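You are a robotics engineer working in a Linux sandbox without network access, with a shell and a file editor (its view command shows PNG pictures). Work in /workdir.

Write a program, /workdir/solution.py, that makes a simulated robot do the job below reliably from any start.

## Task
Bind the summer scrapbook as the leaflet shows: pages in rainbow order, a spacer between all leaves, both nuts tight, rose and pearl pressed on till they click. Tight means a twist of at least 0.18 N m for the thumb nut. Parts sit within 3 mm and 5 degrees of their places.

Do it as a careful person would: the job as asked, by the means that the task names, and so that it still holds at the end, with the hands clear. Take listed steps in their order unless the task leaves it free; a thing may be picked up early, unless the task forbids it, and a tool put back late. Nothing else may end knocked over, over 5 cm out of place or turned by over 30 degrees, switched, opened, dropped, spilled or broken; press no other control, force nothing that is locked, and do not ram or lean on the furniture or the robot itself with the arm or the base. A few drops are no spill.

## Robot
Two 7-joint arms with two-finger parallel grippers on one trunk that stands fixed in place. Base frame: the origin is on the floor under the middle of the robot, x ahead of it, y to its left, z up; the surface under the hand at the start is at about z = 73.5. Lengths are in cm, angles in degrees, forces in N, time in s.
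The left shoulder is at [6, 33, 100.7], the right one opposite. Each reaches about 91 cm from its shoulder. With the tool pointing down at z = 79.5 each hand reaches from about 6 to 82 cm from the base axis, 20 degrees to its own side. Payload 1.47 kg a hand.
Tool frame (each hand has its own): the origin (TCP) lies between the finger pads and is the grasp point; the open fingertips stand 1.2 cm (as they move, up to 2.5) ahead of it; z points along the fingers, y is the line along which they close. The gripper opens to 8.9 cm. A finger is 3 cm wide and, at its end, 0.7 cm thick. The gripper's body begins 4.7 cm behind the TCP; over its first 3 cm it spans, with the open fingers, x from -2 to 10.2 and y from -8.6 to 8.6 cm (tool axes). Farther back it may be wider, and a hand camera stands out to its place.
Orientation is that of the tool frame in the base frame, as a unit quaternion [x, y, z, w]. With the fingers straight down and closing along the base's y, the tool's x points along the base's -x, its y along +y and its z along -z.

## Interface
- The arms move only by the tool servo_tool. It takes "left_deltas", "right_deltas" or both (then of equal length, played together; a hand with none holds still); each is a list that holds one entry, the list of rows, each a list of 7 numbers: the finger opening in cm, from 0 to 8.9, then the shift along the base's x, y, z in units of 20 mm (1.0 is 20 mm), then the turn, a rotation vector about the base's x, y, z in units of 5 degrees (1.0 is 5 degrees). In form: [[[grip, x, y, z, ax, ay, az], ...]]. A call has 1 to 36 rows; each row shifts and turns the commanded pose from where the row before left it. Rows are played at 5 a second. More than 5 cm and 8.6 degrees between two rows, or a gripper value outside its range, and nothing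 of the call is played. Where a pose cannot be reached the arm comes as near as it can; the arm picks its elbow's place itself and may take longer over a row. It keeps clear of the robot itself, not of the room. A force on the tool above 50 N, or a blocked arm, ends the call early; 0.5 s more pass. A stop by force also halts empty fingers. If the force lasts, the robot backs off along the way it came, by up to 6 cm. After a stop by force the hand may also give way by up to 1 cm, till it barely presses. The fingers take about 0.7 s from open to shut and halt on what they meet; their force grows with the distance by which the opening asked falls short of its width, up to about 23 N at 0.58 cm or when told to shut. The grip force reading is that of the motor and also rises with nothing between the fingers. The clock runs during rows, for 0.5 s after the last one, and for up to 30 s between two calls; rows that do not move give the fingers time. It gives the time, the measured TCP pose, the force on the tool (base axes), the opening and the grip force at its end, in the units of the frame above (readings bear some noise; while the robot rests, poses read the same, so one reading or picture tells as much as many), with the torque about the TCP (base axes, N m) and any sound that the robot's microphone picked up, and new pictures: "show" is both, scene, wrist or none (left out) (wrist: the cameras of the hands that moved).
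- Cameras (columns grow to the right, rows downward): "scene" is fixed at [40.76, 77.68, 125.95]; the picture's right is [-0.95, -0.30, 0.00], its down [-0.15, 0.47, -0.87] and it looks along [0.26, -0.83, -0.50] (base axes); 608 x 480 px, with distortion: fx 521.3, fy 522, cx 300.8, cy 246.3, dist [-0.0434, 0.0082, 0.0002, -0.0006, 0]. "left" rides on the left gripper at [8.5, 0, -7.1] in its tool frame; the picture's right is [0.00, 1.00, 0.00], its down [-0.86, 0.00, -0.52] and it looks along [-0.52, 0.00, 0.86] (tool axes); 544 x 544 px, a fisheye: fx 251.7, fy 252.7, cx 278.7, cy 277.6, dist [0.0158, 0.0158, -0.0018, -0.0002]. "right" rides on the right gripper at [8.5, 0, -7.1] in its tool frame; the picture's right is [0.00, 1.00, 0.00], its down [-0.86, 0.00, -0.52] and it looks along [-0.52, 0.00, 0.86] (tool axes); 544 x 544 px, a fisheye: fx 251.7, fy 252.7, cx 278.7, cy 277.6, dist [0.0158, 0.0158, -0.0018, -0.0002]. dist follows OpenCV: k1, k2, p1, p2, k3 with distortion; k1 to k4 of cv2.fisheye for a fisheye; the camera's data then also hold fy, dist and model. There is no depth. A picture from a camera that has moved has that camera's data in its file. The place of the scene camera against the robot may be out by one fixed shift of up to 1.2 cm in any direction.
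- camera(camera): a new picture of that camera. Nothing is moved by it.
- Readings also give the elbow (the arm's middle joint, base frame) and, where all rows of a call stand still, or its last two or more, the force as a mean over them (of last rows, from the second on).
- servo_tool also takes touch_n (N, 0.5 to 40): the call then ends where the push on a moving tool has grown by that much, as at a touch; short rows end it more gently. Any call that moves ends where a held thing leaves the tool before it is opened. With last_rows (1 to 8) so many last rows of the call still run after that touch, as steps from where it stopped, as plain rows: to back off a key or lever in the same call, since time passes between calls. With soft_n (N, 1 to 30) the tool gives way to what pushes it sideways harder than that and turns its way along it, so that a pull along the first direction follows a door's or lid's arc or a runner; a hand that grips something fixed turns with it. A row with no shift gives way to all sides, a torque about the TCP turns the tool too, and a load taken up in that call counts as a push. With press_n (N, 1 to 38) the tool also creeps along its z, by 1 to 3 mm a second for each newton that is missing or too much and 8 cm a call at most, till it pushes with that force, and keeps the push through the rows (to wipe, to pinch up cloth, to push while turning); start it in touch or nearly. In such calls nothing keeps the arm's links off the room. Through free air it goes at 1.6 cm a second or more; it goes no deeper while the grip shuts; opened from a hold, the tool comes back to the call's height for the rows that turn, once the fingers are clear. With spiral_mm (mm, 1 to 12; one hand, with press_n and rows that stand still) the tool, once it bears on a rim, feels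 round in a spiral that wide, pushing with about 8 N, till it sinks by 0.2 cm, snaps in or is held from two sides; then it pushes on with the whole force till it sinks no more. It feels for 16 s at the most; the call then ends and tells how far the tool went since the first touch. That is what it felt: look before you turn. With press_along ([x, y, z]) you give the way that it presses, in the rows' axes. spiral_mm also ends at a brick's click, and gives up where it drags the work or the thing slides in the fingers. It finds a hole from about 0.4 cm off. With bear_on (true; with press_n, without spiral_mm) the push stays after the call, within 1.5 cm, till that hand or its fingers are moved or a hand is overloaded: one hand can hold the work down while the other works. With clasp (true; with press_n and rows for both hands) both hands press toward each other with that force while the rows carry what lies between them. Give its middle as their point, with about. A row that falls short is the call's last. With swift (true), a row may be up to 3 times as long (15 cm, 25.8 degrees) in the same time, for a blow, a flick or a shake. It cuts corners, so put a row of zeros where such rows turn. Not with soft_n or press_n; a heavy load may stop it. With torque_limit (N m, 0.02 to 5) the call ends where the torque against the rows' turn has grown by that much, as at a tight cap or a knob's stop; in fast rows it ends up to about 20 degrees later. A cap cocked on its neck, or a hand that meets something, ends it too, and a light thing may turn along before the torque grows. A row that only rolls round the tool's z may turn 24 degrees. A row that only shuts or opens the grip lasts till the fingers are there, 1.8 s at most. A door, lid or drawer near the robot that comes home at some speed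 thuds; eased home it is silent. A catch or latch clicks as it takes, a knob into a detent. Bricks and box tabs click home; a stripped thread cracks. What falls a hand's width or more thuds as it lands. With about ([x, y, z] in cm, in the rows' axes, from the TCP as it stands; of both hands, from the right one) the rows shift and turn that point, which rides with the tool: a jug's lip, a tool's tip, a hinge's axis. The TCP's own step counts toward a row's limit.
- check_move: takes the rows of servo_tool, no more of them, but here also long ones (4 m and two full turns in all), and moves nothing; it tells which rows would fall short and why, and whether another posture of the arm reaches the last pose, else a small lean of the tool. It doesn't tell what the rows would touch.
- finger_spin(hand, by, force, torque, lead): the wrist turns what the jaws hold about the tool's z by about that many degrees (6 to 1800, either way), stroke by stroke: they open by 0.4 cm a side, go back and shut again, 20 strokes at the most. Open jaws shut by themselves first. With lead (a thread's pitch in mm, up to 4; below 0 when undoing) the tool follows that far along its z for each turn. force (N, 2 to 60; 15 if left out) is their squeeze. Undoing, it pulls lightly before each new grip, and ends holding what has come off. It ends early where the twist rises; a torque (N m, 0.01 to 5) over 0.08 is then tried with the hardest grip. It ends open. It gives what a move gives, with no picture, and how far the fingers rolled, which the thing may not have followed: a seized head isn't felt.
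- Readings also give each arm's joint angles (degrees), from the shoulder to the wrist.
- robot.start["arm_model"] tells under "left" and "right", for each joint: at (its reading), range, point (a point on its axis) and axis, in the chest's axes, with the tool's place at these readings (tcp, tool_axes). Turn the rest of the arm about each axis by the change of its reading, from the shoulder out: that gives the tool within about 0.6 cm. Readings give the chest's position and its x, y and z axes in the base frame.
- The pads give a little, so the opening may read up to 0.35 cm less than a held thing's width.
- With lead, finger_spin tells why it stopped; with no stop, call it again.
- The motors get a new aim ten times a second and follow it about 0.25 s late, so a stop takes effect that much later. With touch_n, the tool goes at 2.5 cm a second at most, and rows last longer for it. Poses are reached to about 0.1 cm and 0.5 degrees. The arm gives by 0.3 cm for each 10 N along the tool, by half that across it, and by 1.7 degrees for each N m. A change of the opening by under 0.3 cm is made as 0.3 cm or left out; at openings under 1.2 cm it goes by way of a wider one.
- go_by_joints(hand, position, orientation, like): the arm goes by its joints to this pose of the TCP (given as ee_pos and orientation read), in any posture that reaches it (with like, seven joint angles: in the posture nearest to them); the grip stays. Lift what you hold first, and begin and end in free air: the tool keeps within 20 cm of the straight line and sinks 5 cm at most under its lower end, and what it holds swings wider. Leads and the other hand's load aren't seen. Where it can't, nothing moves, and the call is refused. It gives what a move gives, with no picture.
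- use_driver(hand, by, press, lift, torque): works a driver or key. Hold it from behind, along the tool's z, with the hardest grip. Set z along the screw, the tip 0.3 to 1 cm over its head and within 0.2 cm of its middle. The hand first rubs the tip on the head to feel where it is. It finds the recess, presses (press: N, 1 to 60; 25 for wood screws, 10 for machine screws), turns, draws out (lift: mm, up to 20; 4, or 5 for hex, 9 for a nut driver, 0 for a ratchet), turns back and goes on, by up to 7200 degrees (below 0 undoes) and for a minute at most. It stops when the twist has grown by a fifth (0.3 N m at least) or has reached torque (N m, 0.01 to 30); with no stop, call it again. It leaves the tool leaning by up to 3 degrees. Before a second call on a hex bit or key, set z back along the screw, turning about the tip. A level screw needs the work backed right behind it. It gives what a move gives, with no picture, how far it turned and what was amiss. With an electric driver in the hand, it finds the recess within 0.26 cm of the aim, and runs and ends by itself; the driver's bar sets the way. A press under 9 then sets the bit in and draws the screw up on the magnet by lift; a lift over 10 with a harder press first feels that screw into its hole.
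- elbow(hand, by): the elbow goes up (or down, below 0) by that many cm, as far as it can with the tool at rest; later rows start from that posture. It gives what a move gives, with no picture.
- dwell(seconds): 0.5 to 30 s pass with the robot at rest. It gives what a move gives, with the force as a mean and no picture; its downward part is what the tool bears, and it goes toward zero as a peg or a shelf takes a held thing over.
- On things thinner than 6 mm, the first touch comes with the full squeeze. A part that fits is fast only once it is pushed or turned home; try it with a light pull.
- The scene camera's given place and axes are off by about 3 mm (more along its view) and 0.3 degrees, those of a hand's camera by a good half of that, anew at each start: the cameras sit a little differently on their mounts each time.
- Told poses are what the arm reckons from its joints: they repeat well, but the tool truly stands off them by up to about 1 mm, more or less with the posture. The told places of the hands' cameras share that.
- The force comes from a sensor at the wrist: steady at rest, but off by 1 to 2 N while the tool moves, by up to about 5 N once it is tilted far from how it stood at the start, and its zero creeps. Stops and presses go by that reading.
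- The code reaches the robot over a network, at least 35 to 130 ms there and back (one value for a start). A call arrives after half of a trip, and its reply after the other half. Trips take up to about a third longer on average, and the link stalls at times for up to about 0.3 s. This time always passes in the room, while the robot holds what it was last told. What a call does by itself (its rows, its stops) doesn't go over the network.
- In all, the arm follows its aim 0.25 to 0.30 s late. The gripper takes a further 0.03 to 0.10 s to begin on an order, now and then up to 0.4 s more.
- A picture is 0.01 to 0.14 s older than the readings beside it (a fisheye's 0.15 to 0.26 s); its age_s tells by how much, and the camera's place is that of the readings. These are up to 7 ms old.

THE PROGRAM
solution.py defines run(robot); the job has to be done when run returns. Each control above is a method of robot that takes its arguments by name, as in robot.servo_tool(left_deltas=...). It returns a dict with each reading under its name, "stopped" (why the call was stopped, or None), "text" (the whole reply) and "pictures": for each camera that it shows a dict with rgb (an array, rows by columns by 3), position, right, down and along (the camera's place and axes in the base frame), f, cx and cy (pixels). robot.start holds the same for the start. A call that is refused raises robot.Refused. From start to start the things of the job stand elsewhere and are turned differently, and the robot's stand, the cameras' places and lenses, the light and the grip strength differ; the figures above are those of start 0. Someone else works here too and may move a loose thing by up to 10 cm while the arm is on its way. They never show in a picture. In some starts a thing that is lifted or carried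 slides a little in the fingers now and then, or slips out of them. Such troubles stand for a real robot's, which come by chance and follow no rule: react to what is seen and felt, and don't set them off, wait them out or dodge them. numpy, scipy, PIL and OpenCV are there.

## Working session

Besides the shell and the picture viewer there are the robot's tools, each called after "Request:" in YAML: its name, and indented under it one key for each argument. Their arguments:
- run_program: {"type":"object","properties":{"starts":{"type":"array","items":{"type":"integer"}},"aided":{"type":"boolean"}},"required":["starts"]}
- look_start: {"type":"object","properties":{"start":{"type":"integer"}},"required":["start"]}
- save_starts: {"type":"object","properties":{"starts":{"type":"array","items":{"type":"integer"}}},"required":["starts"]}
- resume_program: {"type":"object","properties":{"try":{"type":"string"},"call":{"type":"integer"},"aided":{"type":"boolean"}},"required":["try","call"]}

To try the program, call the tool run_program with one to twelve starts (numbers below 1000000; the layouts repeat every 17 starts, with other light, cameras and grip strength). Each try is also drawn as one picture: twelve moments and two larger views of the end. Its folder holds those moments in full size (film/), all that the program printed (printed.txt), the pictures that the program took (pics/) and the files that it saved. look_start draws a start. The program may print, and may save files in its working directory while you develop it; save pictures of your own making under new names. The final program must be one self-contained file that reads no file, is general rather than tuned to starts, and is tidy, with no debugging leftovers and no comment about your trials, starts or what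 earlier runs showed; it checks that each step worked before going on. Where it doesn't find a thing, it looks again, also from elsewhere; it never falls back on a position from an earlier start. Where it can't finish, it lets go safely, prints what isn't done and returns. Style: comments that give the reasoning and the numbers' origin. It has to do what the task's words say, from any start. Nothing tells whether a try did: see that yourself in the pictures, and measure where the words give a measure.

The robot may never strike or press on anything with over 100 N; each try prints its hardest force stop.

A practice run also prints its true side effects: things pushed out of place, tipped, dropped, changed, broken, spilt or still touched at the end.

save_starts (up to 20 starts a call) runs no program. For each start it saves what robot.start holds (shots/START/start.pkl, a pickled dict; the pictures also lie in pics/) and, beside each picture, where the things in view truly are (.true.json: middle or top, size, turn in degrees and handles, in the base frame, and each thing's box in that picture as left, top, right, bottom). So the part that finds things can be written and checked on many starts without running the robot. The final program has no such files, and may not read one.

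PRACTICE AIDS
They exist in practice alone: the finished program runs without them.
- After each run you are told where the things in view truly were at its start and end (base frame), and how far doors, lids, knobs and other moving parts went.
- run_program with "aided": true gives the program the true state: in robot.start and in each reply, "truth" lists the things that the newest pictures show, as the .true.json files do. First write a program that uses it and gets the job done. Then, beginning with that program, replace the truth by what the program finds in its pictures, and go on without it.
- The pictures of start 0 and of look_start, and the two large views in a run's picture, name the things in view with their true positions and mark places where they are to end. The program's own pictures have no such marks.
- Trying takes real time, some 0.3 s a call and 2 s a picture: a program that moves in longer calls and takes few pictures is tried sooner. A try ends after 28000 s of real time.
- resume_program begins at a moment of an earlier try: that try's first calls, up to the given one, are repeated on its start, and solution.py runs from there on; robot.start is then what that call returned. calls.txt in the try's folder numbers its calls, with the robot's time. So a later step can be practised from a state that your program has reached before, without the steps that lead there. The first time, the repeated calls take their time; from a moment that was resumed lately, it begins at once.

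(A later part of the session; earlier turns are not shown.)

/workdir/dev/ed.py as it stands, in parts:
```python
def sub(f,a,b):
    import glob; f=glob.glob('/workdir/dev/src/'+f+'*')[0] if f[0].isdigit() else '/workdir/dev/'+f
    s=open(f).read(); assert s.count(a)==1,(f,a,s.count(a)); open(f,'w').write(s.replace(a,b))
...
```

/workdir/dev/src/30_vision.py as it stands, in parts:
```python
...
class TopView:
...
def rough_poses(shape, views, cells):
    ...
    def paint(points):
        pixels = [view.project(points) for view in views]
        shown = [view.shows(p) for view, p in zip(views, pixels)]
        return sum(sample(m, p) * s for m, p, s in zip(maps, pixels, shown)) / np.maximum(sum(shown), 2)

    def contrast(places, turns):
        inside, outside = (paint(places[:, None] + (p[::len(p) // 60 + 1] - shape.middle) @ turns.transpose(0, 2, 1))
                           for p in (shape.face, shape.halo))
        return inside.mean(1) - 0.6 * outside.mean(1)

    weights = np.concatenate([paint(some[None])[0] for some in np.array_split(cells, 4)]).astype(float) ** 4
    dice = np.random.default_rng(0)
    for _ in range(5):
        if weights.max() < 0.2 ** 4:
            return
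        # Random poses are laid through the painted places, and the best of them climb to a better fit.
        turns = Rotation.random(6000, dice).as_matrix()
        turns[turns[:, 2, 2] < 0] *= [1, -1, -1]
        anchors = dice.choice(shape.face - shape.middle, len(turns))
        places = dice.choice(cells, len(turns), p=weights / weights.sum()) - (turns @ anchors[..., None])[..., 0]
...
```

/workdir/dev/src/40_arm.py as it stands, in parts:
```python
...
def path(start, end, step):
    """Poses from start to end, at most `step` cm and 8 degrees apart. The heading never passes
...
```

```bash
cd /workdir/dev && cat src/60_hold* src/70_bind*
```

```text
# ---------------------------------------------------------------------------
# Holding a part: which arm takes it, and how.
# ---------------------------------------------------------------------------

PLAY = 1.1     # the jaws open this much wider than a part; the strips lie only 2 cm apart
SQUEEZE = 0.8  # and are asked to shut this far past its width, which gives their full force


def awkwardness(bench, arm, tool, gap):
    """What a pose of the tool costs, counted like degrees of lean; infinite where it cannot be had."""
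    spare = min(arm.spare_reach(tool), arm.spare_reach(raised(tool)))
    if spare < 0.35 or arm.wrist_turn(tool) > 150 or abs(yaw_of(tool)) > 168:
        return np.inf
    # Near full stretch the arm grows clumsy.
    cost = 4 * max(0.0, 1.2 - spare) + arm.wrist_turn(tool) / 60
    in_book = inverse(bench.book) @ tool
    book = np.vstack([box_points(BACK.xs, BACK.ys, (bench.height - 0.6,) * 2, 1.0)]
                     + [box_points((x, x), (0, 0), (0, POST_HEIGHT), 0.7) for x in (-3.3, -2.7, 2.7, 3.3)])
    book = apply(inverse(in_book), book)
    for box in np.array(gripper_boxes(gap)[1:] + WRIST_BOXES):
        cost += 30 * ((book > box[:, 0]) & (book < box[:, 1])).all(1).any()
    # The leaflet stands 2 cm or more behind the mat and leans back by 30 degrees.
    wrist = apply(in_book, np.vstack([box_points(*box, 20) for box in WRIST_BOXES]))
    return cost + 8 * max(0.0, (wrist[:, 0] - MAT_EDGE - 2 - 0.5 * wrist[:, 2]).max())


def mat_share(sighting, view):
    """How much of the ground round a part is mat. A round part that leans on the mat's edge has
    about 0.4, one that stands beside it 0.27 at most, and one that stands on it over 0.5."""
    return is_mat(view.tints(view.project(apply(sighting.frame, sighting.shape.halo))[:, None])).mean()


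def clutter(view, tool, width, on_mat):
    """How much of the ground under the open fingers is not what the part itself stands on."""
    tip = finger_reach(width)
    soles = np.vstack([box_points((-1.7, 1.7), (side * (width / 2 + 0.4), side * (width / 2 + 1.6)), (tip, tip), 0.4)
                       for side in (-1, 1)])
    return np.mean(is_mat(view.tints(view.project(apply(tool, soles))[:, None])) != on_mat)


class Hold:
    """A way to hold a part: `held` is the part's pose in the tool's frame. `source` and `goal`
    are where the part comes from and where this hold can put it."""

    def __init__(self, arm, shape, spot, heading, width, lean, slide):
        self.arm, self.shape, self.spot, self.width, self.lean = arm, shape, spot, width, lean
        self.source, self.goal, self.measured = None, None, False
        axes = facing(heading, lean)
        tips = spot + slide * facing(heading)[:, 0] + UP * FINGER_HALF_WIDTH * abs(np.sin(np.radians(lean)))
        self.held = inverse(pose(tips - finger_reach(width) * axes[:, 2], axes))
        # Held along its length, a leaf's block best resists a push at the holes.
        self.cost = abs(lean) + 2 * abs(slide) + (8 if shape.block and heading % 180 else 0)

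    @property
    def firm(self):
        """Whether the part keeps the jaws apart; the pads give by 0.35 cm at most."""
        return abs(self.arm.gap - self.width) < 0.45

    @property
    def rise(self):
        """How far the part is over its goal."""
        return (self.arm.tool @ self.held)[2, 3] - self.goal[2, 3]

    def tool_for(self, frame):
        return frame @ inverse(self.held)

    def tool_over(self, rise):
        return self.tool_for(shifted(self.goal, rise * UP))


def choose_hold(bench, sighting, goals, view=None):
    """The cheapest hold. The tool leans only where the arm is too short for an upright one."""
    shape, holds = sighting.shape, []
    for arm, way, slide in itertools.product(bench.arms, shape.holds, shape.slides):
        for lean in range(-27, 28, 3):
            hold = Hold(arm, shape, *way, lean, slide)
            if arm.spare_reach(hold.tool_for(sighting.frame)) > 0:
                holds.append(hold)
    best = None
    for hold in sorted(holds, key=lambda h: h.cost):
        if best and hold.cost >= best.cost:
            break
        tool = hold.tool_for(sighting.frame)
        hold.cost += awkwardness(bench, hold.arm, tool, hold.width + PLAY)
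        if view and isinstance(shape, Round):
            hold.cost += 40 * clutter(view, tool, hold.width, mat_share(sighting, view) > 0.27)
        if hold.cost >= (best.cost if best else np.inf):
            continue
        costs = [awkwardness(bench, hold.arm, hold.tool_for(goal), hold.width + PLAY) for goal in goals]
        hold.goal, hold.cost = goals[np.argmin(costs)], hold.cost + min(costs)
        if hold.cost < (best.cost if best else np.inf):
            best = hold
    if best is None:
        raise Setback(f"the {shape.name} lies out of reach")
    return best


def at_rest(sighting, view):
    """The part's pose, rid of what is likelier an error of the fit: a tilt of under 3 degrees, or
    for a round part, whose height shows only in its size, a height just off the ground's."""
    frame = levelled(sighting.frame) if tilt_of(sighting.frame) < 3 else sighting.frame
    drop = (MAT_Z if mat_share(sighting, view) > 0.27 else TABLE_Z) - frame[2, 3]
    if isinstance(sighting.shape, Round) and drop > -1.2:
        ray = sighting.middle - view.camera[:3, 3]
        return shifted(frame, ray * drop / ray[2])
    return frame


def pick_up(bench, shape, goals):
    """Takes a loose part of this kind and lifts it to travelling height."""
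    lead = bench.lead(shape)
    bench.leads[shape].remove(lead)
    sighting, view = bench.inspect(choose_hold(bench, lead, goals).arm, lead)
    sighting.frame = at_rest(sighting, view)
    hold = choose_hold(bench, sighting, goals, view)
    arm, tool = hold.arm, hold.tool_for(sighting.frame)
    clear = (np.ptp(shape.zs) + 0.6) * sighting.frame[:3, 2]
    arm.opening = min(hold.width + PLAY, WIDEST)
    bench.go_over(arm, above(shifted(tool, clear)))
    if arm.feel(shifted(tool, clear), step=0.5):
        raise Setback(f"something is in the way over the {shape.name}")

    # A last look from just over the part, which somebody may have moved meanwhile.
    last = arm.look()
    checks = (Sighting(shape, sighting.frame, [last], shape.spreads, reach) for reach in (0.25, 0.6))
    if not any(check.support > 0.55 and norm(check.middle - sighting.middle) < 0.8 for check in checks):
        bench.leads[shape].insert(0, sighting)
        raise Setback(f"the {shape.name} has moved")
    hold.source = sighting.frame
    if isinstance(shape, Flat):
        hold.source = at_rest(Sighting(shape, sighting.frame, [view, last], shape.spreads, 0.4), view)
    tool = hold.tool_for(hold.source)
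    arm.follow(arm.way([shifted(tool, clear), tool], 0.15), touch_n=3)
    if arm.tool[2, 3] > tool[2, 3] + 0.4:
        raise Setback(f"the fingers do not get down beside the {shape.name}")
    bench.hold = hold
    arm.grip(hold.width - SQUEEZE)
    if not hold.firm:
        raise Setback(f"the fingers missed the {shape.name}")
    hold.held = inverse(arm.tool) @ hold.source
    hold.held[1, 3] -= apply(hold.held, hold.spot)[1]  # the jaws have centred it
    arm.move(shifted(arm.aim, 0.5 * UP), shifted(arm.aim, 2 * UP), raised(hold.tool_for(levelled(hold.source))))
    if isinstance(shape, Round) and 0.2 < mat_share(sighting, view) < 0.6:
        set_down(bench, pose(free_spot(view, sighting.middle, arm), hold.source[:3, :3]))
        raise Setback(f"the {shape.name} may have leaned on the mat's edge and was stood upright")


def free_spot(view, point, arm):
    """A bare place on the mat, with room for the fingers, a little nearer to the arm than `point`."""
    top = TopView(view, point, 14, MAT_Z)
    bare = cv2.medianBlur((is_mat(top.tints) & top.shown).astype(np.uint8), 3)
    room = cv2.distanceTransform(np.pad(bare, 1), cv2.DIST_L2, 3)[1:-1, 1:-1] * top.cell
    wish = point + 5 * unit(arm.shoulder - point)
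    score = np.minimum(room, 3.7) - 0.05 * np.linalg.norm(top.points - wish, axis=-1)
    return top.points.reshape(-1, 3)[score.argmax()]


def remeasure(hold, view):
    """Follows a part that has slid between the pads. They keep it square to their closing line."""
    if not hold.firm:
        raise Setback(f"the {hold.shape.name} slipped out of the fingers")
    if hold.shape in (ROSE, PEARL):
        return  # half hidden, their soft outlines tell less than the pick did
    # Mostly it has not moved; a wider search has to fit clearly better to be believed.
    refine = 0.25 if isinstance(hold.shape, Flat) and not hold.measured else 0.002
    best = None
    for spread, swing, reach in ((refine, 0.2, 0.25), (0.3, 1, 0.3), (0.6, 5, 0.6), (1.2, 15, 1.2)):
        spreads = (spread, min(spread, 0.2), spread, min(spread, 0.3), swing, min(spread, 0.3))
        sighting = Sighting(hold.shape, hold.held, [view.from_tool()], spreads, reach)
        if best is None or sighting.support > best.support + 0.1:
            best = sighting
    if best.support < 0.5:
        raise Setback(f"the {hold.shape.name} does not show in the fingers")
    hold.held, hold.measured = best.frame, True


def release(bench):
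    """Opens only a little, for the parts on the cover stand close together."""
    hold, bench.hold = bench.hold, None
    hold.arm.grip(hold.width + 0.6)
    bench.last_held[hold.shape] = apply(hold.arm.tool @ hold.held, hold.shape.middle)
    hold.arm.move(shifted(hold.arm.aim, UP), above(shifted(hold.arm.aim, UP)))


def set_down(bench, frame):
    """Lowers the held part at `frame` until it touches, and lets go."""
    arm, tool = bench.hold.arm, bench.hold.tool_for(frame)
    bench.go_over(arm, raised(tool), step=3)
    if not arm.feel(shifted(tool, 1.2 * UP), step=0.4):
        arm.feel(shifted(tool, -2 * UP))
    release(bench)


def let_go(bench):
    """After a setback: what the hand still carries goes back to where it came from."""
    if bench.hold and bench.hold.firm and bench.hold.source is not None:
        with contextlib.suppress(Setback):
            set_down(bench, bench.hold.source)
    if bench.hold:
        release(bench)


# ---------------------------------------------------------------------------
# Putting a part on its posts or its peg.
# ---------------------------------------------------------------------------

def look_past(bench, hold, points, aside):
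    """A picture of some points from over them, with the hand turned as it will be at the goal and
    drawn back until they show past what it holds. The arm's and the camera's errors then cancel."""
    tool = raised(hold.tool_for(hold.goal))
    ahead = unit(tool[:3, 0] * [1, 1, 0])
    across = np.cross(UP, ahead)
    corners = apply(tool @ hold.held, box_points(hold.shape.xs, hold.shape.ys, hold.shape.zs, 20))
    eye = apply(tool, CAMERA_PLACE)
    back = min((points @ ahead).min() - (corners @ ahead).max() - 1.5, (points.mean(0) - eye) @ ahead)
    sideways = (points.mean(0) - aside * bench.book[:3, 1] - eye) @ across
    bench.go_over(hold.arm, bench.within_reach(hold.arm, shifted(tool, back * ahead + sideways * across)), step=3)
    return hold.arm.look()


def sight_goal(bench, hold, seat):
    """Measures the seat's landmark, for the book has play in its brackets, and moves the goal with it."""
    frame = bench.book @ seat.landmark_place
    # From a little to one side the posts show their shafts, not just their ends.
    aside = 3.5 if isinstance(seat.landmark, Posts) else 0.0
    view = look_past(bench, hold, apply(frame, [[x, 0, 0] for x in seat.landmark.xs]), aside)
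    remeasure(hold, view)
    found = Sighting(seat.landmark, frame, [view], (0.5, 0.5, 0.01, 0.01, 0.01, 0.5), 0.5 if seat.landmark is PEG else 0.3)
    if found.support < 0.5:
        raise Setback("the book is not where it was")
    change = found.frame @ inverse(frame)
    hold.goal, bench.book = change @ hold.goal, change @ bench.book


def work_in(hold, free):
    """Feels for the way in under a light push. A hole clears a post's shaft by only 0.6 mm, about
    as much as the arm and the camera each err. `free` is the force reading in free air."""
    arm = hold.arm
    if hold.shape.block:
        # The robot's spiral also turns the tool, and that would swing a leaf's far holes and drag the
        # book along. So a leaf is rubbed round in three small circles, pressed down by 1.2 mm (2 N).
        leaf, phase = arm.aim @ hold.held, np.linspace(0, 1, 28)[1:] * np.pi
        radius = 0.15 * np.sqrt(abs(np.sin(phase)))
        steps = zip(radius * np.cos(6 * phase), radius * np.sin(6 * phase), 0.8 * np.sin(4 * phase))
        arm.follow([hold.tool_for(nudged(leaf, [x, y, -0.12, 0, 0, yaw])) for x, y, yaw in steps])
    else:
        arm.follow([arm.aim] * 3, press_n=max(free[2] + 3, 1), press_along=[0, 0, -1], spiral_mm=3)
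    # Whatever still pushes sideways comes from the posts, which yield about as much as the arm.
    arm.follow([shifted(arm.aim, 2 * GIVE * (arm.force - free) * [1, 1, 0])] * 2)


def thread(bench, seat):
    """Brings the held part down over its posts or its peg and lets go of it there."""
    hold, arm = bench.hold, bench.hold.arm
    for _ in range(3):
        sight_goal(bench, hold, seat)
        arm.move(raised(hold.tool_over(0)), hold.tool_over(seat.entry + 0.8))
        remeasure(hold, arm.look())
        arm.move(hold.tool_over(seat.entry + 0.35))
        free = arm.force
        for _ in range(5):
            if hold.rise > seat.safe + 0.1 and arm.feel(shifted(arm.aim, (seat.safe - hold.rise) * UP)):
                work_in(hold, free)
            if hold.rise <= seat.safe + 0.1:
                return lower(bench)
        arm.move(shifted(arm.aim, 0.35 * UP))
        # A round part that pulls at the book, which weighs 4 N, has caught after all.
        if isinstance(hold.shape, Round) and arm.force[2] < free[2] - 1.2:
            return lower(bench)
        arm.move(raised(arm.aim), step=0.3)
    raise Setback(f"the {hold.shape.name} does not go on")


def lower(bench):
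    """The rest of the way is straight down."""
    hold, arm = bench.hold, bench.hold.arm
    end = shifted(arm.aim, -hold.rise * UP)
    for _ in range(3):
        if hold.rise > 0.7:
            arm.feel(shifted(end, 0.4 * UP), step=0.3)
    arm.feel(shifted(end, -0.15 * UP))
    release(bench)


def find_seated(bench, seat):
    """The sighting of the part in its seat, or None if it is not there."""
    shape, frame = seat.shape.on_posts(), bench.book @ seat.place
    middle = apply(frame, shape.middle)
    view = bench.look_down(bench.arm_for(middle), middle)
    # Tight nuts squeeze the spacers, which lifts the leaves' fore edges; so heights are left a little free.
    sighting = Sighting(shape, frame, [view], (0.2, 0.2, 0.05, 0.2, 0.2, 1), 0.4)
    paint = paint_share(shape.paint, apply(sighting.frame, shape.face), view)
    if min(sighting.support, sighting.weakest) > 0.5 and paint > 0.2 and apart(sighting.frame, frame) < 0.35:
        return sighting
    return None


def put_on(bench, seat):
    """Fetches a part and puts it in its seat, and tries again if it is not seen there afterwards."""
    for _ in range(8):
        try:
            pick_up(bench, seat.shape, [spun(bench.book @ seat.place, angle) for angle in seat.turns])
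            thread(bench, seat)
        except Setback as setback:
            print(setback)
            let_go(bench)
        if seat.shape in bench.last_held:
            if find_seated(bench, seat):
                del bench.last_held[seat.shape]
                return bench.filled.append(seat)
            bench.leads[seat.shape] = []
    raise Setback(f"the {seat.shape.name} could not be put in its place")
```

```bash
cd /workdir/dev && cat src/75_fasten* src/85_run* hooks.py x7.py mkst.py h1.py rp.py ed.py lg.sh x9.py
```

```text
# ---------------------------------------------------------------------------
# The nuts and the ornaments.
# ---------------------------------------------------------------------------

PITCH = 0.1    # of the posts' thread
TWIST = 0.25   # N m; 0.18 is asked for, and the wrist's reading may be off by 0.05
SWING = 52     # a stroke turns a nut from this far on one side to as far on the other


def stroke_hold(bench, nut):
    """The most upright hold in which a hand can make a whole stroke; its goal is the stroke's middle."""
    for lean in range(0, 28, 2):
        for arm in sorted(bench.arms, key=lambda arm: arm.parked):
            hold = Hold(arm, NUT, *NUT.holds[0], lean, 0)
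            hold.goal = spun(pose(nut), arm.bearing(nut))
            if all(arm.spare_reach(raised(hold.tool_for(spun(hold.goal, a)))) > 0.7 for a in (-SWING, SWING)):
                return hold
    raise Setback("no hand can turn the thumb nut")


def straddle_nut(bench, seat):
    """Puts the open fingers round a nut that sits on its post, turned back for a stroke."""
    hold = stroke_hold(bench, (bench.book @ seat.place)[:3, 3])
    arm, tool = hold.arm, hold.tool_for(spun(hold.goal, SWING))
    view = bench.look_down(arm, hold.goal[:3, 3])
    arm.opening = hold.width + PLAY
    arm.move(raised(tool), shifted(tool, 1.6 * UP))
    nut = Sighting(NUT, hold.goal, [view, arm.look()], (0.3, 0.3, 0.3, 0.01, 0.01, 0.01))
    if nut.support < 0.5:
        raise Setback("the thumb nut is not on its post")
    hold.goal, bench.hold = nut.frame, hold
    if arm.feel(hold.tool_for(spun(hold.goal, SWING)), 0.15) and (arm.tool @ hold.held)[2, 3] > hold.goal[2, 3] + 0.3:
        raise Setback("the fingers do not get down beside the thumb nut")


def sweep(hold, start, end, pitch, **options):
    """Turns the tool about the post, not about its own axis, since it may have to lean to reach."""
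    angles = np.linspace(start, end, int(abs(end - start) / 8) + 2)[1:]
    frames = [shifted(spun(hold.goal, angle), UP * pitch * (angle - start) / 360) for angle in angles]
    return hold.arm.follow([hold.tool_for(frame) for frame in frames], **options)


def turn_home(bench):
    """Stroke by stroke, until three in a row end on the twist asked for. It takes about six turns."""
    hold, arm, stiff = bench.hold, bench.hold.arm, 0
    for _ in range(30):
        arm.grip(hold.width - SQUEEZE)
        if not hold.firm:
            raise Setback("the thumb nut is not between the fingers")
        stopped = sweep(hold, SWING, -SWING, PITCH, torque_limit=TWIST)
        stiff = stiff + 1 if stopped and "torque" in stopped else 0
        if stiff == 3:
            return release(bench)
        end, strain = difference(hold.goal, arm.tool @ hold.held)[5], arm.force
        arm.grip(hold.width + PLAY)
        # The force that goes as the fingers open tells how far off the post's axis they were.
        correction = np.clip(GIVE * (strain - arm.force), -0.05, 0.05)
        hold.goal = shifted(hold.goal, correction + UP * PITCH * (end - SWING) / 360)
        sweep(hold, end, SWING, 0)
    raise Setback("the thumb nut does not get tight")


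def tighten(bench, seat):
    for _ in range(3):
        try:
            straddle_nut(bench, seat)
            return turn_home(bench)
        except Setback as setback:
            print(setback)
            let_go(bench)
    raise Setback("the thumb nut could not be tightened")


def press_home(bench, seat):
    """Presses an ornament that sits on its peg with the shut fingertips, ever harder until it clicks."""
    pressed = sum(isinstance(s.landmark, Disc) for s in bench.filled)
    if bench.clicks >= pressed:
        return
    ornament = find_seated(bench, seat)
    if ornament is None:
        raise Setback(f"the {seat.shape.name} is not on its peg")
    tool = pose(apply(ornament.frame, UP * (seat.shape.zs[1] + finger_reach(0))), facing(0))
    arm = min(bench.arms, key=lambda arm: (arm.spare_reach(raised(tool)) < 1, arm.parked))
    arm.opening = 0
    bench.go_over(arm, raised(tool))
    free = arm.force
    arm.feel(shifted(tool, -UP))
    if arm.tool[2, 3] > tool[2, 3] + seat.safe:
        raise Setback(f"the {seat.shape.name} stands on the end of its peg")
    # Such fits are said to take up to 35 N. The arm yields sideways under the push, which is taken back.
    for force in (6, 12, 18, 24, 30, 34, 38, 38):
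        if bench.clicks < pressed:
            arm.follow([shifted(arm.aim, GIVE * (arm.force - free) * [1, 1, 0])] * 12, press_n=force)
    arm.follow([shifted(arm.aim, 3 * UP)] * 3)  # part of this only takes the push off
    if bench.clicks < pressed:
        raise Setback(f"the {seat.shape.name} did not click")


def run(robot):
    bench = Bench(robot)
    seats = list(leaflet_order())
    steps = [(put_on, seat) for seat in seats[:-2]] + [(tighten, seat) for seat in seats if seat.shape is NUT]
    steps += [(step, seat) for seat in seats[-2:] for step in (put_on, press_home)]
    try:
        bench.get_ready()
        work(bench, steps)
    except (Setback, robot.Refused) as setback:
        print("Not done:", setback)
    let_go(bench)
    for arm in bench.arms:
        bench.send_home(arm)


def work(bench, steps):
    for step, seat in steps:
        step(bench, seat)


# ======================= DEV HOOKS (not part of the final file) =======================
import pickle as _pk, time as _time, sys as _sys, builtins as _bi
np.set_printoptions(precision=2, suppress=True, linewidth=200)
_LOG = open('log.txt', 'w', buffering=1)
_S = dict(calls=0, pics=0, t=0.0, views=[], bench=None, quiet=0)
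def log(*a): _bi.print('%6.1f' % _S['t'], *a, file=_LOG)
def print(*a):
    log('PRINT', *a); _bi.print('%.0f' % _S['t'], *a)
def _f(fr): return '%s rv%s yaw %.1f' % (fr[:3, 3], np.round(turn_between(UP * np.sign(fr[2, 2]), fr[:3, 2])[:2], 1), yaw_of(fr))
def _who(n=2):
    f = _sys._getframe(n); names = []
    while f and len(names) < 2:
        if f.f_code.co_name not in ('follow', 'call', 'w', '<listcomp>', '<genexpr>'): names.append(f.f_code.co_name)
        f = f.f_back
    return '<'.join(names)
class _Robot:
    def __init__(s, r): s._r = r; s.start = r.start; s.Refused = r.Refused
    def __getattr__(s, name):
        def w(**k):
            _S['calls'] += 1
            r = getattr(s._r, name)(**k)
            if name in ('camera', 'check_move'): return r
            _S['t'] = r['t']; side = k.get('hand') or ('left' if 'left_deltas' in k else 'right')
            fr = pose(r[side + '_ee_pos'], Rotation.from_quat(r[side + '_orientation']).as_matrix())
            ex = {a: v for a, v in r.items() if not a.startswith(('left', 'right', 'chest', 'stopped')) and a not in ('text', 't', 'pictures', 'truth', 'arm_model')}
            arm = [a for a in _S['bench'].arms if a.side == side][0] if _S['bench'] else None
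            err = 'e%s%s' % (fr[:3, 3] - arm.aim[:3, 3], np.round(turn_vector(fr[:3, :3] @ arm.aim[:3, :3].T), 1)) if arm and name == 'servo_tool' else ''
            log('#%d' % _S['calls'], side[0].upper(), _who(), '' if name == 'servo_tool' else name, _f(fr), err, 'F', r[side + '_wrist_force'], 'Tz', r[side + '_wrist_torque'][2], 'gap', r[side + '_finger_gap'], r[side + '_grip_force'],
                ('STOP ' + r['stopped'][:110]) if r['stopped'] else '', ex or '', 'OUT-OF-REACH' if 'out of reach' in r['text'] else '')
            return r
        return w
_look = Arm.look
def _look2(s):
    v = _look(s); v.n = _S['pics']; _S['pics'] += 1
    d = dict(v.lens); d['rgb'] = cv2.imencode('.png', np.asarray(d['rgb']))[1]
    _pk.dump((d, s.tool, s.gap, s.mount, s.grey), open('v%03d.pkl' % v.n, 'wb')); log('  look v%03d' % v.n, _who()); return v
Arm.look = _look2
_binit = Bench.__init__
def _binit2(s, r): _binit(s, r); _S['bench'] = s
Bench.__init__ = _binit2
_sinit = Sighting.__init__
_SG = []
def _sinit2(s, shape, frame, views, *a, **k):
    _sinit(s, shape, frame, views, *a, **k)
    if not _S['quiet']:
        name = getattr(shape, 'name', 'posts'); intool = bool(np.allclose(views[0].tool, np.eye(4)))
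        _SG.append((name, getattr(shape, 'covered', None), frame, s.frame, [v.n for v in views], intool)); _pk.dump(_SG, open('sightings.pkl', 'wb'))
        log('    fit%d' % (len(_SG) - 1), name, _who(), [v.n for v in views], _f(s.frame), 'd', s.frame[:3, 3] - frame[:3, 3], np.round(turn_vector(s.frame[:3, :3] @ frame[:3, :3].T), 1), 'sup %.2f weak %.2f vis %.2f' % (s.support, s.weakest, s.in_view),
            'paint %.2f %.2f' % tuple(paint_share(shape.paint, apply(s.frame, p), views[0]) for p in (shape.face, shape.halo)) if hasattr(shape, 'face') else '')
Sighting.__init__ = _sinit2
_spot = Bench.spot
def _spot2(s, shape, view, *a, **k):
    _S['quiet'] += 1; t = _time.process_time(); r = _spot(s, shape, view, *a, **k); _S['quiet'] -= 1
    if r: log('    spot', shape.name, view.n, ['%s %.2f' % (np.round(x.middle, 1), x.merit) for x in r], '%.1fs' % (_time.process_time() - t))
    return r
Bench.spot = _spot2
_ch = choose_hold
def choose_hold(*a, **k):
    t = _time.process_time(); h = _ch(*a, **k)
    log('  hold', h.shape.name, h.arm.side, 'lean', h.lean, 'w', h.width, 'cost %.1f' % h.cost, _f(inverse(h.held)), '%.1fs' % (_time.process_time() - t)); return h
_cm = camera_mount
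def camera_mount(*a):
    m = _cm(*a); log('  mount', m[:3, 3], turn_vector(m[:3, :3])); return m
def _save(bench, tag):
    log('STATE', tag, 'call', _S['calls'])
    _pk.dump(dict(book=bench.book, filled=len(bench.filled), clicks=[a.clicks for a in bench.arms], arms=[(a.mount, a.grey, a.parked, a.opening, a.aim) for a in bench.arms]), open('state_%s.pkl' % tag, 'wb'))
def _restore(robot, f):
    d = _pk.load(open(f, 'rb')) if isinstance(f, str) else f
    if 'left_ee_pos' not in robot.start: robot.start = robot.dwell(seconds=0.5)
    if 'arm_model' not in robot.start: robot.start['arm_model'] = {'left': {'point': [[6, 33, 0]]}, 'right': {'point': [[6, -33, 0]]}}
    b = Bench(robot); b.book, b.filled = d['book'], list(leaflet_order())[:d.get('filled', 15)]
    for a, x, c in zip(b.arms, d['arms'], d.get('clicks', (0, 0))): a.mount, a.grey, a.parked, a.opening, a.aim = x; a.clicks = c
    return b
def _steps():
    seats = list(leaflet_order())
    return [(put_on, s) for s in seats[:-2]] + [(tighten, s) for s in seats if s.shape is NUT] + [(f, s) for s in seats[-2:] for f in (put_on, press_home)]
def _wrap(f):
    def g(bench, seat):
        _S['step'] = _S.get('step', -1) + 1
        _save(bench, str(_S['step'])); log('=====', _S['step'], f.__name__, seat.shape.name); return f(bench, seat)
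    g.__name__ = f.__name__; return g
put_on, tighten, press_home = _wrap(put_on), _wrap(tighten), _wrap(press_home)
_work_in = work_in
def work_in(h, free):
    log('  TOUCH', h.shape.name, difference(h.goal, h.arm.tool @ h.held), h.arm.force - free); _work_in(h, free)
    log('  WORKED', h.shape.name, difference(h.goal, h.arm.tool @ h.held), h.arm.force - free)
_release = release
def release(bench):
    h = bench.hold; log('  RELEASE', h.shape.name, difference(h.goal, h.arm.tool @ h.held), h.arm.force); _release(bench)
_run = run
def run(robot): _run(_Robot(robot)); log('END')

def run(robot):
    robot=_Robot(robot); bench=_restore(robot,_ST); _S['step']=FIRST-1
    work(bench,_steps()[FIRST:LAST])
    for a in bench.arms: bench.send_home(a)
import pickle,sys,glob,os
d=glob.glob('/workdir/runs/'+sys.argv[1])[0]
st=pickle.load(open(d+'/state_%s.pkl'%sys.argv[2],'rb'))
if os.path.exists(d+'/hold.pkl'): st['hold']=pickle.load(open(d+'/hold.pkl','rb'))
open('/workdir/dev/stx.py','w').write('\n_ST=_pk.loads(%r)\n'%pickle.dumps(st))
from rp import *
D=[('028*',NUT,[6,7,8,9,10],[55.7,19.1]),('028*',NUT,[14,15,16,17,18],[54.3,7.1]),('028*',ROSE,[21,22,23,24,25],[55.6,-22.3]),('028*',SPACER,[37,38,39,40,41],[59.3,-9.9]),('028*',SPACER,[44,45,46,47,48],[67.3,-16.9]),('028*',BAR,[51,52,53,54,55],[59.8,-1.9]),
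('025_start45',PAGES[4],[76,77,79,81,83],[58,-12]),('025_start44',NUT,[109,110,104,108],[64.8,0.7]),('025_start48',ROSE,[118,119,120,121],[80,-33])]
def test(r,sh,ns,c):
    vs=[V(r,n) for n in ns]; t=time.time(); cells=box_points(c[0]+np.array([-13,13]),c[1]+np.array([-13,13]),(74,83.4),0.6); print(sh.name,len(cells))
    for p in rough_poses(sh,vs,cells):
        ss=[Sighting(sh,q,vs,(1,1,1,15,15,15),0.8) for q in sh.postures(p)]; ss.sort(key=lambda s:-s.support)
        s=identify(sh,p,vs)
        print('   ',np.round(apply(p,sh.middle),1),'%.0f'%tilt_of(p),'->',*['%s t%.0f s%.2f w%.2f |'%(np.round(s.middle,1),tilt_of(s.frame),s.support,s.weakest) for s in ss[:2]+[s]*bool(s)])
if __name__=='__main__':
  for d in D: test(*d)
import glob,time,sys,pickle,functools
for f in sorted(glob.glob('/workdir/dev/src/*.py')): exec(compile(open(f).read(),f,'exec'))
import vw
np.set_printoptions(precision=2,suppress=True,linewidth=170)
SH={s.name:s for s in PAGES+[BACK,FRONT,SPACER,BAR,NUT,ROSE,PEARL,PEG]}
def RD(r): return glob.glob('/workdir/runs/'+r)[0]+'/'
@functools.lru_cache(40)
def V(r,n):
    d,tool,gap,mount,grey=pickle.load(open(RD(r)+'v%03d.pkl'%n,'rb')); d['rgb']=cv2.imdecode(d['rgb'],1); v=View(d,tool,gap,mount,grey); v.n=n
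    if RD(r).split('/')[-2][:3] in ('012','013'):
        side='left' if ' L ' in LASTSIDE(r,n) else 'right'
        v=View(d,tool,gap,mount,None if n in (1,2) else V(r,1 if side=='left' else 2).grey[:2]); v.n=n
    return v
def LASTSIDE(r,n):
    L=open(RD(r)+'log.txt').read().split('look v%03d'%n)[0].splitlines()
    return [l for l in L if ' #' in l][-1][:16]
@functools.lru_cache(40)
def SG(r): return pickle.load(open(RD(r)+'sightings.pkl','rb'))
def S(r,i):
    name,cov,f0,f1,vs,intool=SG(r)[i]
    return (Posts(cov) if name=='posts' else SH[name]),f0,f1,[V(r,n).from_tool() if intool else V(r,n) for n in vs]
def draw(view,items,size=420,margin=1.25,gain=1.2):
    P=np.vstack([view.project(apply(f,Edges(view,s,f,.05).points)) for s,f in items]); P=np.clip(P,0,543)
    c=(P.max(0)+P.min(0))/2; h=max(np.ptp(P,axis=0).max()/2*margin,20); k=size/2/h
    M=np.array([[k,0,size/2-k*c[0]],[0,k,size/2-k*c[1]]]); im=vw.bright(cv2.warpAffine(np.asarray(view.lens['rgb']),M,(size,size),flags=cv2.INTER_CUBIC),gain)
    for shape,frame in items:
        e=Edges(view,shape,frame,0.05); m=e.misses(frame)
        for p,mm,w,sn in zip(view.project(apply(frame,e.points)),m,e.weights,e.seen):
            cv2.circle(im,tuple(np.rint(M@[*p,1]).astype(int)),1,(0,0,255) if not sn else (0,255,0) if w>0 and abs(mm)<1.3 else (255,0,0),-1)
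    return im
def show(r,ids,n=3,out='a',**k):
    ims=[]
    for i in ids:
        rr,i=i if isinstance(i,tuple) else (r,i)
        sh,f0,f1,vs=S(rr,i); im=draw(vs[-1],[(sh,f1)],**k); cv2.putText(im,str(i),(5,18),0,.6,(255,255,0)); ims.append(im)
    vw.save('/workdir/tmp/%s.png'%out,vw.tile(ims,n))
def pics(r,ns,n=2,out='a'): vw.save('/workdir/tmp/%s.png'%out,vw.tile([np.asarray(V(r,i).lens['rgb']) for i in ns],n))
def found(view,shape,frame,reach,size=640):
    e=Edges(view,shape,frame,reach); P=np.clip(view.project(apply(frame,e.points)),0,543)
    c=(P.max(0)+P.min(0))/2; h=max(np.ptp(P,axis=0).max()/2*1.2,25); k=size/2/h
    M=np.array([[k,0,size/2-k*c[0]],[0,k,size/2-k*c[1]]]); im=vw.bright(cv2.warpAffine(np.asarray(view.lens['rgb']),M,(size,size),flags=cv2.INTER_CUBIC),1.2)
    for p,w in zip(e.pixels,e.weights):
        if w>0: cv2.circle(im,tuple(np.rint(M@[*p,1]).astype(int)),1,(0,255,0),-1)
    return im
def crop(view,point,half,size=300,gain=1.2):
    c=view.project(np.array([point],float))[0]; h=half*view.lens['f']/norm(view.camera[:3,3]-point); k=size/2/h
    M=np.array([[k,0,size/2-k*c[0]],[0,k,size/2-k*c[1]]]); return vw.bright(cv2.warpAffine(np.asarray(view.lens['rgb']),M,(size,size),flags=cv2.INTER_CUBIC),gain)
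def tiles(ims,n,out='a'): vw.save('/workdir/tmp/%s.png'%out,vw.tile(ims,n))
def sub(f,a,b):
    import glob; f=glob.glob('/workdir/dev/src/'+f+'*')[0] if f[0].isdigit() else '/workdir/dev/'+f
    s=open(f).read(); assert s.count(a)==1,(f,a,s.count(a)); open(f,'w').write(s.replace(a,b))
def between(f,a,b,new):
    import glob; f=glob.glob('/workdir/dev/src/'+f+'*')[0] if f[0].isdigit() else '/workdir/dev/'+f
    s=open(f).read(); i=s.index(a); j=s.index(b,i) if b else len(s); open(f,'w').write(s[:i]+new+s[j:])
#!/bin/bash
# lg.sh run from_t to_t [grep]
awk -v a=$2 -v b=$3 '$1>=a && $1<=b' /workdir/runs/$1/log.txt | grep -v "look v\|send_home" | grep -E "${4:-.}" | sed -E 's/STOP stopped in row [0-9]+ \([a-z]+ hand\): the (.{14}).*/STOP \1/; s/ e\[[^]]*\]\[[^]]*\]//; s/ +/ /g; s/\[ /[/g' | cut -c1-${W:-175}

def _views(bench,c,tag,shape):
    arm=bench.arm_for(c); ns=[]
    for d in ((0,0),(2,10),(2,-10),(9,0)):
        ns.append(bench.look_down(arm,c+[*d,0]).n)
    tr=[t for t in _S.get('truth',[]) if shape.name.split()[-1] in t['name']]
    tr=sorted(tr,key=lambda t:norm(np.array(t['centre'])-c))[:2]
    log('DROP',tag,shape.name,ns,c,[(t['centre'],t['tilt'],t['yaw']) for t in tr])

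def _drop(bench,shape,where,lean=0,yaw=0):
    global Hold
    H=Hold
    class Hold(H):
        def __init__(s,arm,shape,spot,heading,width,l,slide):
            H.__init__(s,arm,shape,spot,heading,width,l,slide)
            if lean: s.cost=abs(l+21)
    for k in range(4):
        try: pick_up(bench,shape,[bench.book@pose((0,0,5)),spun(bench.book@pose((0,0,5)),180)][:1 if shape.block else 2] if not lean else [spun(pose((55,0,80)),a) for a in range(0,360,30)]); break
        except Setback as e: print(e); let_go(bench)
    Hold=H; h=bench.hold
    if not h: return
    arm=h.arm; t=raised(h.tool_for(shifted(h.goal,[*where,0])))
    if lean:
        t=pose([*where,MAT_Z+14],facing(yaw,lean+h.lean)); arm.move(t); t=at_height(t,MAT_Z+(6.5 if lean>100 else 4)); arm.move(t); arm.grip(h.width+1.5); arm.move(at_height(t,MAT_Z+14))
    else:
        arm.move(shifted(t,[0,2,0])); arm.opening=h.width+1.5; arm.follow([shifted(arm.aim,[0,-2,0])]*3)
    bench.hold=None; bench.leads.pop(shape) if shape is not NUT else 0
    c=apply(t@h.held,shape.middle); c[2]=MAT_Z+2
    _views(bench,c,where,shape)
def run(robot):
    r0=robot; robot=_Robot(robot); bench=_restore(robot,_ST); _S['step']=9
    cam=r0.camera
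    class R2(_Robot):
        def camera(s,**k):
            r=cam(**k); _S['truth']=r.get('truth',[]); return r
    for a in bench.arms: a.robot=R2(r0)
    for j in JOBS: 
        try: _drop(bench,*j)
        except Setback as e: print(e)
```

View /workdir/start0/pics/000_scene.png

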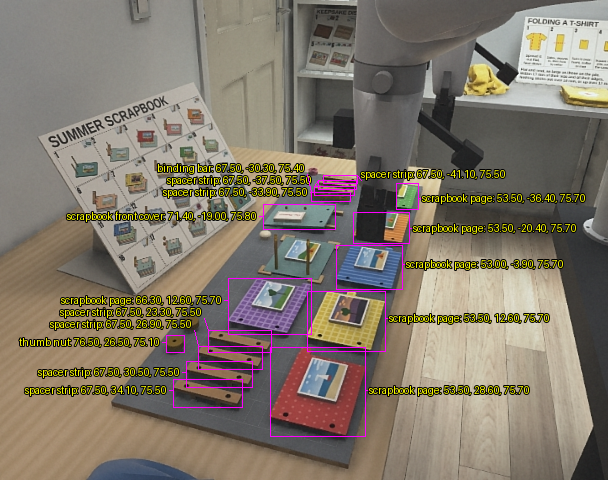

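```bash
cd /workdir/dev && cat > /tmp/e1.py <<'EOF'
import sys; sys.path.insert(0,'/workdir/dev')
from ed import *
sub('30','weights, dice = paint(cells[None])[0].astype(float) ** 4, np.random.default_rng(0)','weights = np.concatenate([paint(some[None])[0] for some in np.array_split(cells, 4)]).astype(float) ** 4\n    dice = np.random.default_rng(0)')
EOF
python /tmp/e1.py && nproc && time python h1.py
```

```text
2
thumb nut 34425
    [56.5 22.9 75.4] 7 -> [56.4 22.8 75.1] t0 s1.00 w1.00 | [56.4 22.8 75.1] t1 s1.00 w1.00 | [56.4 22.8 75.1] t1 s1.00 w1.00 |
    [56.5 22.9 75.4] 5 -> [56.5 22.8 75.1] t1 s1.00 w1.00 | [56.5 22.8 75.1] t1 s1.00 w1.00 | [56.4 22.8 75.1] t1 s1.00 w0.99 |
    [56.5 22.9 75.5] 6 -> [56.4 22.8 75.1] t1 s1.00 w1.00 | [56.5 22.8 75.1] t1 s1.00 w1.00 | [56.4 22.8 75.1] t1 s1.00 w0.99 |
    [56.5 22.9 75.3] 3 -> [56.5 22.8 75.1] t1 s1.00 w1.00 | [56.4 22.8 75.1] t1 s1.00 w0.99 | [56.4 22.8 75.1] t1 s1.00 w0.99 |
    [56.5 22.9 75.3] 0 -> [56.5 22.8 75.1] t1 s1.00 w1.00 | [56.4 22.8 75.1] t1 s1.00 w1.00 | [56.5 22.8 75.1] t1 s1.00 w0.99 |
thumb nut 34425
    [54.   9.9 75.7] 67 -> [54.3  9.8 75.7] t93 s0.79 w0.72 | [54.2  9.9 75.7] t95 s0.65 w0.60 | [54.3  9.8 75.8] t97 s0.78 w0.71 |
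    [56.5 22.9 75.4] 2 -> [56.5 22.8 75.1] t1 s1.00 w0.99 | [56.5 22.8 75.1] t1 s0.99 w0.99 | [56.5 22.8 75.1] t1 s0.99 w0.98 |
    [56.5 22.8 75.5] 7 -> [56.5 22.8 75.1] t1 s1.00 w0.99 | [56.5 22.8 75.1] t1 s1.00 w0.99 | [56.5 22.8 75.1] t1 s0.99 w0.99 |
    [56.5 22.6 75.6] 4 -> [56.5 22.8 75.1] t1 s1.00 w0.99 | [56.5 22.8 75.1] t1 s0.99 w0.99 | [56.5 22.8 75.1] t2 s0.99 w0.98 |
    [56.5 22.9 75.4] 6 -> [56.5 22.8 75.1] t1 s0.99 w0.99 | [56.5 22.8 75.1] t1 s0.99 w0.99 | [56.5 22.8 75.1] t2 s0.99 w0.98 |
rose 34425
    [ 56.5 -17.8  75.3] 7 -> [ 56.4 -17.8  75.2] t2 s0.85 w0.85 | [ 56.5 -17.9  75.5] t139 s0.82 w0.82 | [ 56.4 -17.8  75.2] t2 s0.85 w0.85 |
    [ 56.4 -17.8  75.3] 10 -> [ 56.4 -17.8  75.2] t4 s0.87 w0.87 | [ 56.4 -17.9  75.5] t147 s0.81 w0.81 | [ 56.4 -17.8  75.2] t2 s0.86 w0.86 |
    [ 56.5 -17.7  75.1] 8 -> [ 56.4 -17.8  75.2] t3 s0.84 w0.84 | [ 56.4 -17.9  75.5] t148 s0.80 w0.80 | [ 56.4 -17.8  75.2] t2 s0.86 w0.86 |
    [ 56.5 -17.8  75.3] 13 -> [ 56.4 -17.8  75.2] t3 s0.86 w0.86 | [ 56.4 -17.9  75.5] t147 s0.81 w0.81 | [ 56.4 -17.8  75.2] t2 s0.85 w0.85 |
    [ 56.4 -17.8  75.2] 12 -> [ 56.4 -17.8  75.2] t2 s0.86 w0.86 | [ 56.4 -17.7  75.7] t40 s0.80 w0.80 | [ 56.4 -17.8  75.2] t3 s0.86 w0.86 |
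spacer 34425
    [59.2 -6.2 77.5] 39 -> [58.9 -6.3 77.7] t37 s0.98 w0.97 | [58.9 -6.3 77.7] t37 s0.98 w0.97 | [58.9 -6.3 77.7] t37 s0.98 w0.97 |
    [59.1 -6.3 77.8] 38 -> [58.9 -6.3 77.7] t37 s0.98 w0.97 | [58.9 -6.3 77.7] t37 s0.97 w0.97 | [58.9 -6.3 77.7] t37 s0.98 w0.97 |
    [59.  -6.2 77.6] 36 -> [58.9 -6.3 77.7] t37 s0.98 w0.97 | [58.9 -6.3 77.7] t37 s0.98 w0.97 | [58.9 -6.3 77.7] t37 s0.98 w0.97 |
    [59.2 -6.3 77.9] 36 -> [58.9 -6.3 77.7] t37 s0.98 w0.97 | [58.9 -6.3 77.7] t37 s0.98 w0.97 | [58.9 -6.3 77.7] t37 s0.98 w0.97 |
    [59.1 -6.2 77.6] 40 -> [58.9 -6.3 77.7] t37 s0.98 w0.97 | [58.9 -6.3 77.7] t37 s0.98 w0.97 | [58.9 -6.3 77.7] t37 s0.98 w0.97 |
spacer 34425
    [ 67.3 -13.   79.7] 2 -> [ 67.3 -13.   80. ] t0 s0.97 w0.92 | [ 67.3 -13.   80. ] t1 s0.97 w0.92 | [ 67.3 -13.   80. ] t0 s0.97 w0.92 |
    [ 67.3 -12.9  79.5] 12 -> [ 67.3 -13.   80. ] t1 s0.97 w0.92 | [ 67.3 -13.   80. ] t0 s0.97 w0.92 | [ 67.3 -13.   80. ] t0 s0.97 w0.92 |
    [ 67.3 -12.9  79.8] 15 -> [ 67.3 -13.   80. ] t0 s0.97 w0.92 | [ 67.3 -13.   80. ] t1 s0.97 w0.92 | [ 67.3 -13.   80. ] t0 s0.97 w0.92 |
    [ 67.3 -12.9  79.9] 19 -> [ 67.3 -13.   80. ] t0 s0.97 w0.92 | [ 67.3 -13.   80. ] t1 s0.97 w0.92 | [ 67.3 -13.   80. ] t0 s0.97 w0.92 |
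    [ 67.4 -13.   79.9] 14 -> [ 67.3 -13.   80. ] t1 s0.97 w0.91 | [ 67.3 -13.   80. ] t0 s0.97 w0.92 | [ 67.3 -13.   80. ] t0 s0.97 w0.92 |
binding bar 34425
    [59.8  1.3 74.9] 13 -> [59.7  1.2 75.1] t18 s1.00 w0.99 | [59.7  1.2 75.1] t18 s1.00 w0.99 | [59.7  1.2 75.1] t18 s0.99 w0.99 |
    [59.6  1.3 74.6] 30 -> [59.7  1.2 75.1] t18 s1.00 w0.99 | [59.7  1.2 75.1] t18 s0.99 w0.99 | [59.7  1.2 75.1] t18 s0.99 w0.99 |
    [59.7  1.2 75.1] 23 -> [59.7  1.2 75.1] t18 s1.00 w0.99 | [59.7  1.2 75.1] t18 s0.99 w0.99 | [59.7  1.2 75.1] t18 s0.99 w0.99 |
    [59.5  1.3 74.6] 29 -> [59.7  1.2 75.1] t18 s1.00 w0.99 | [59.7  1.2 75.1] t18 s0.99 w0.99 | [59.7  1.2 75.1] t18 s0.99 w0.99 |
    [59.5  1.3 75. ] 30 -> [59.7  1.2 75.1] t18 s0.99 w0.99 | [59.7  1.2 75.1] t19 s0.99 w0.99 | [59.7  1.2 75.1] t18 s0.99 w0.99 |
blue page 34425
    [60.8 -9.8 78.5] 59 -> [60.9 -9.9 78.4] t122 s0.65 w0.65 | [60.8 -9.9 78.4] t123 s0.65 w0.50 |
    [ 61.1 -10.   78. ] 66 -> [ 61.4 -10.6  78.6] t115 s0.55 w0.30 | [ 61.1 -10.5  78.4] t65 s0.52 w0.30 |
    [ 61.3 -11.1  78.7] 67 -> [ 61.5 -11.3  79. ] t112 s0.56 w0.15 | [ 61.3 -11.2  79. ] t68 s0.55 w0.15 |
    [ 61.4 -11.3  79.4] 64 -> [ 61.4 -11.1  79. ] t116 s0.54 w0.15 | [ 61.5 -11.2  79.3] t116 s0.51 w0.30 |
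    [61.1 -9.5 78. ] 113 -> [61.4 -9.  78.4] t111 s0.52 w0.51 | [61.4 -9.5 78.4] t112 s0.50 w0.45 |
thumb nut 34425
    [74.5 -3.1 82.4] 13 -> [74.4 -3.1 82.1] t1 s0.99 w1.00 | [74.4 -3.1 82.1] t1 s0.99 w1.00 | [74.4 -3.1 82.1] t1 s1.00 w1.00 |
    [74.9 -3.3 82.1] 42 -> [74.4 -3.1 82.1] t1 s0.99 w1.00 | [74.4 -3.1 82.1] t1 s0.99 w1.00 | [74.4 -3.1 82.1] t1 s1.00 w1.00 |
    [68.9 -2.  81.1] 70 -> [68.9 -1.6 80.7] t134 s0.54 w0.32 | [68.8 -1.7 81.5] t61 s0.53 w0.47 |
    [74.5 -3.2 82.3] 10 -> [74.4 -3.1 82.1] t1 s0.99 w1.00 | [74.4 -3.1 82.1] t1 s0.99 w1.00 | [74.4 -3.1 82.1] t1 s1.00 w1.00 |
    [74.7 -3.4 82.1] 36 -> [74.4 -3.1 82.1] t1 s0.99 w1.00 | [74.4 -3.1 82.1] t1 s0.99 w1.00 | [74.4 -3.1 82.1] t1 s0.99 w1.00 |
rose 34425
    [ 80.1 -33.1  74.5] 12 -> [ 80.3 -33.   74.8] t40 s0.81 w0.81 | [ 80.2 -33.   74.6] t149 s0.81 w0.81 | [ 80.3 -33.   74.8] t40 s0.80 w0.80 |
    [ 80.3 -32.9  74.3] 21 -> [ 80.2 -33.   74.6] t148 s0.80 w0.80 | [ 80.2 -33.   74.7] t147 s0.79 w0.79 | [ 80.3 -33.1  74.8] t40 s0.79 w0.79 |
    [ 79.3 -33.   74.2] 54 -> [ 79.9 -33.   74.6] t69 s0.61 w0.61 | [ 79.9 -33.1  74.6] t101 s0.61 w0.61 |
    [ 80.1 -33.3  81.5] 52 -> [ 80.4 -33.   80.5] t110 s0.48 w0.48 | [ 80.2 -33.   80.6] t100 s0.47 w0.47 |
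    [ 80.1 -33.   74.5] 11 -> [ 80.3 -33.   74.8] t40 s0.81 w0.81 | [ 80.2 -33.   74.6] t149 s0.81 w0.81 | [ 80.3 -33.1  74.8] t40 s0.80 w0.80 |
real	1m30.374s
user	1m27.620s
sys	0m1.329s
```

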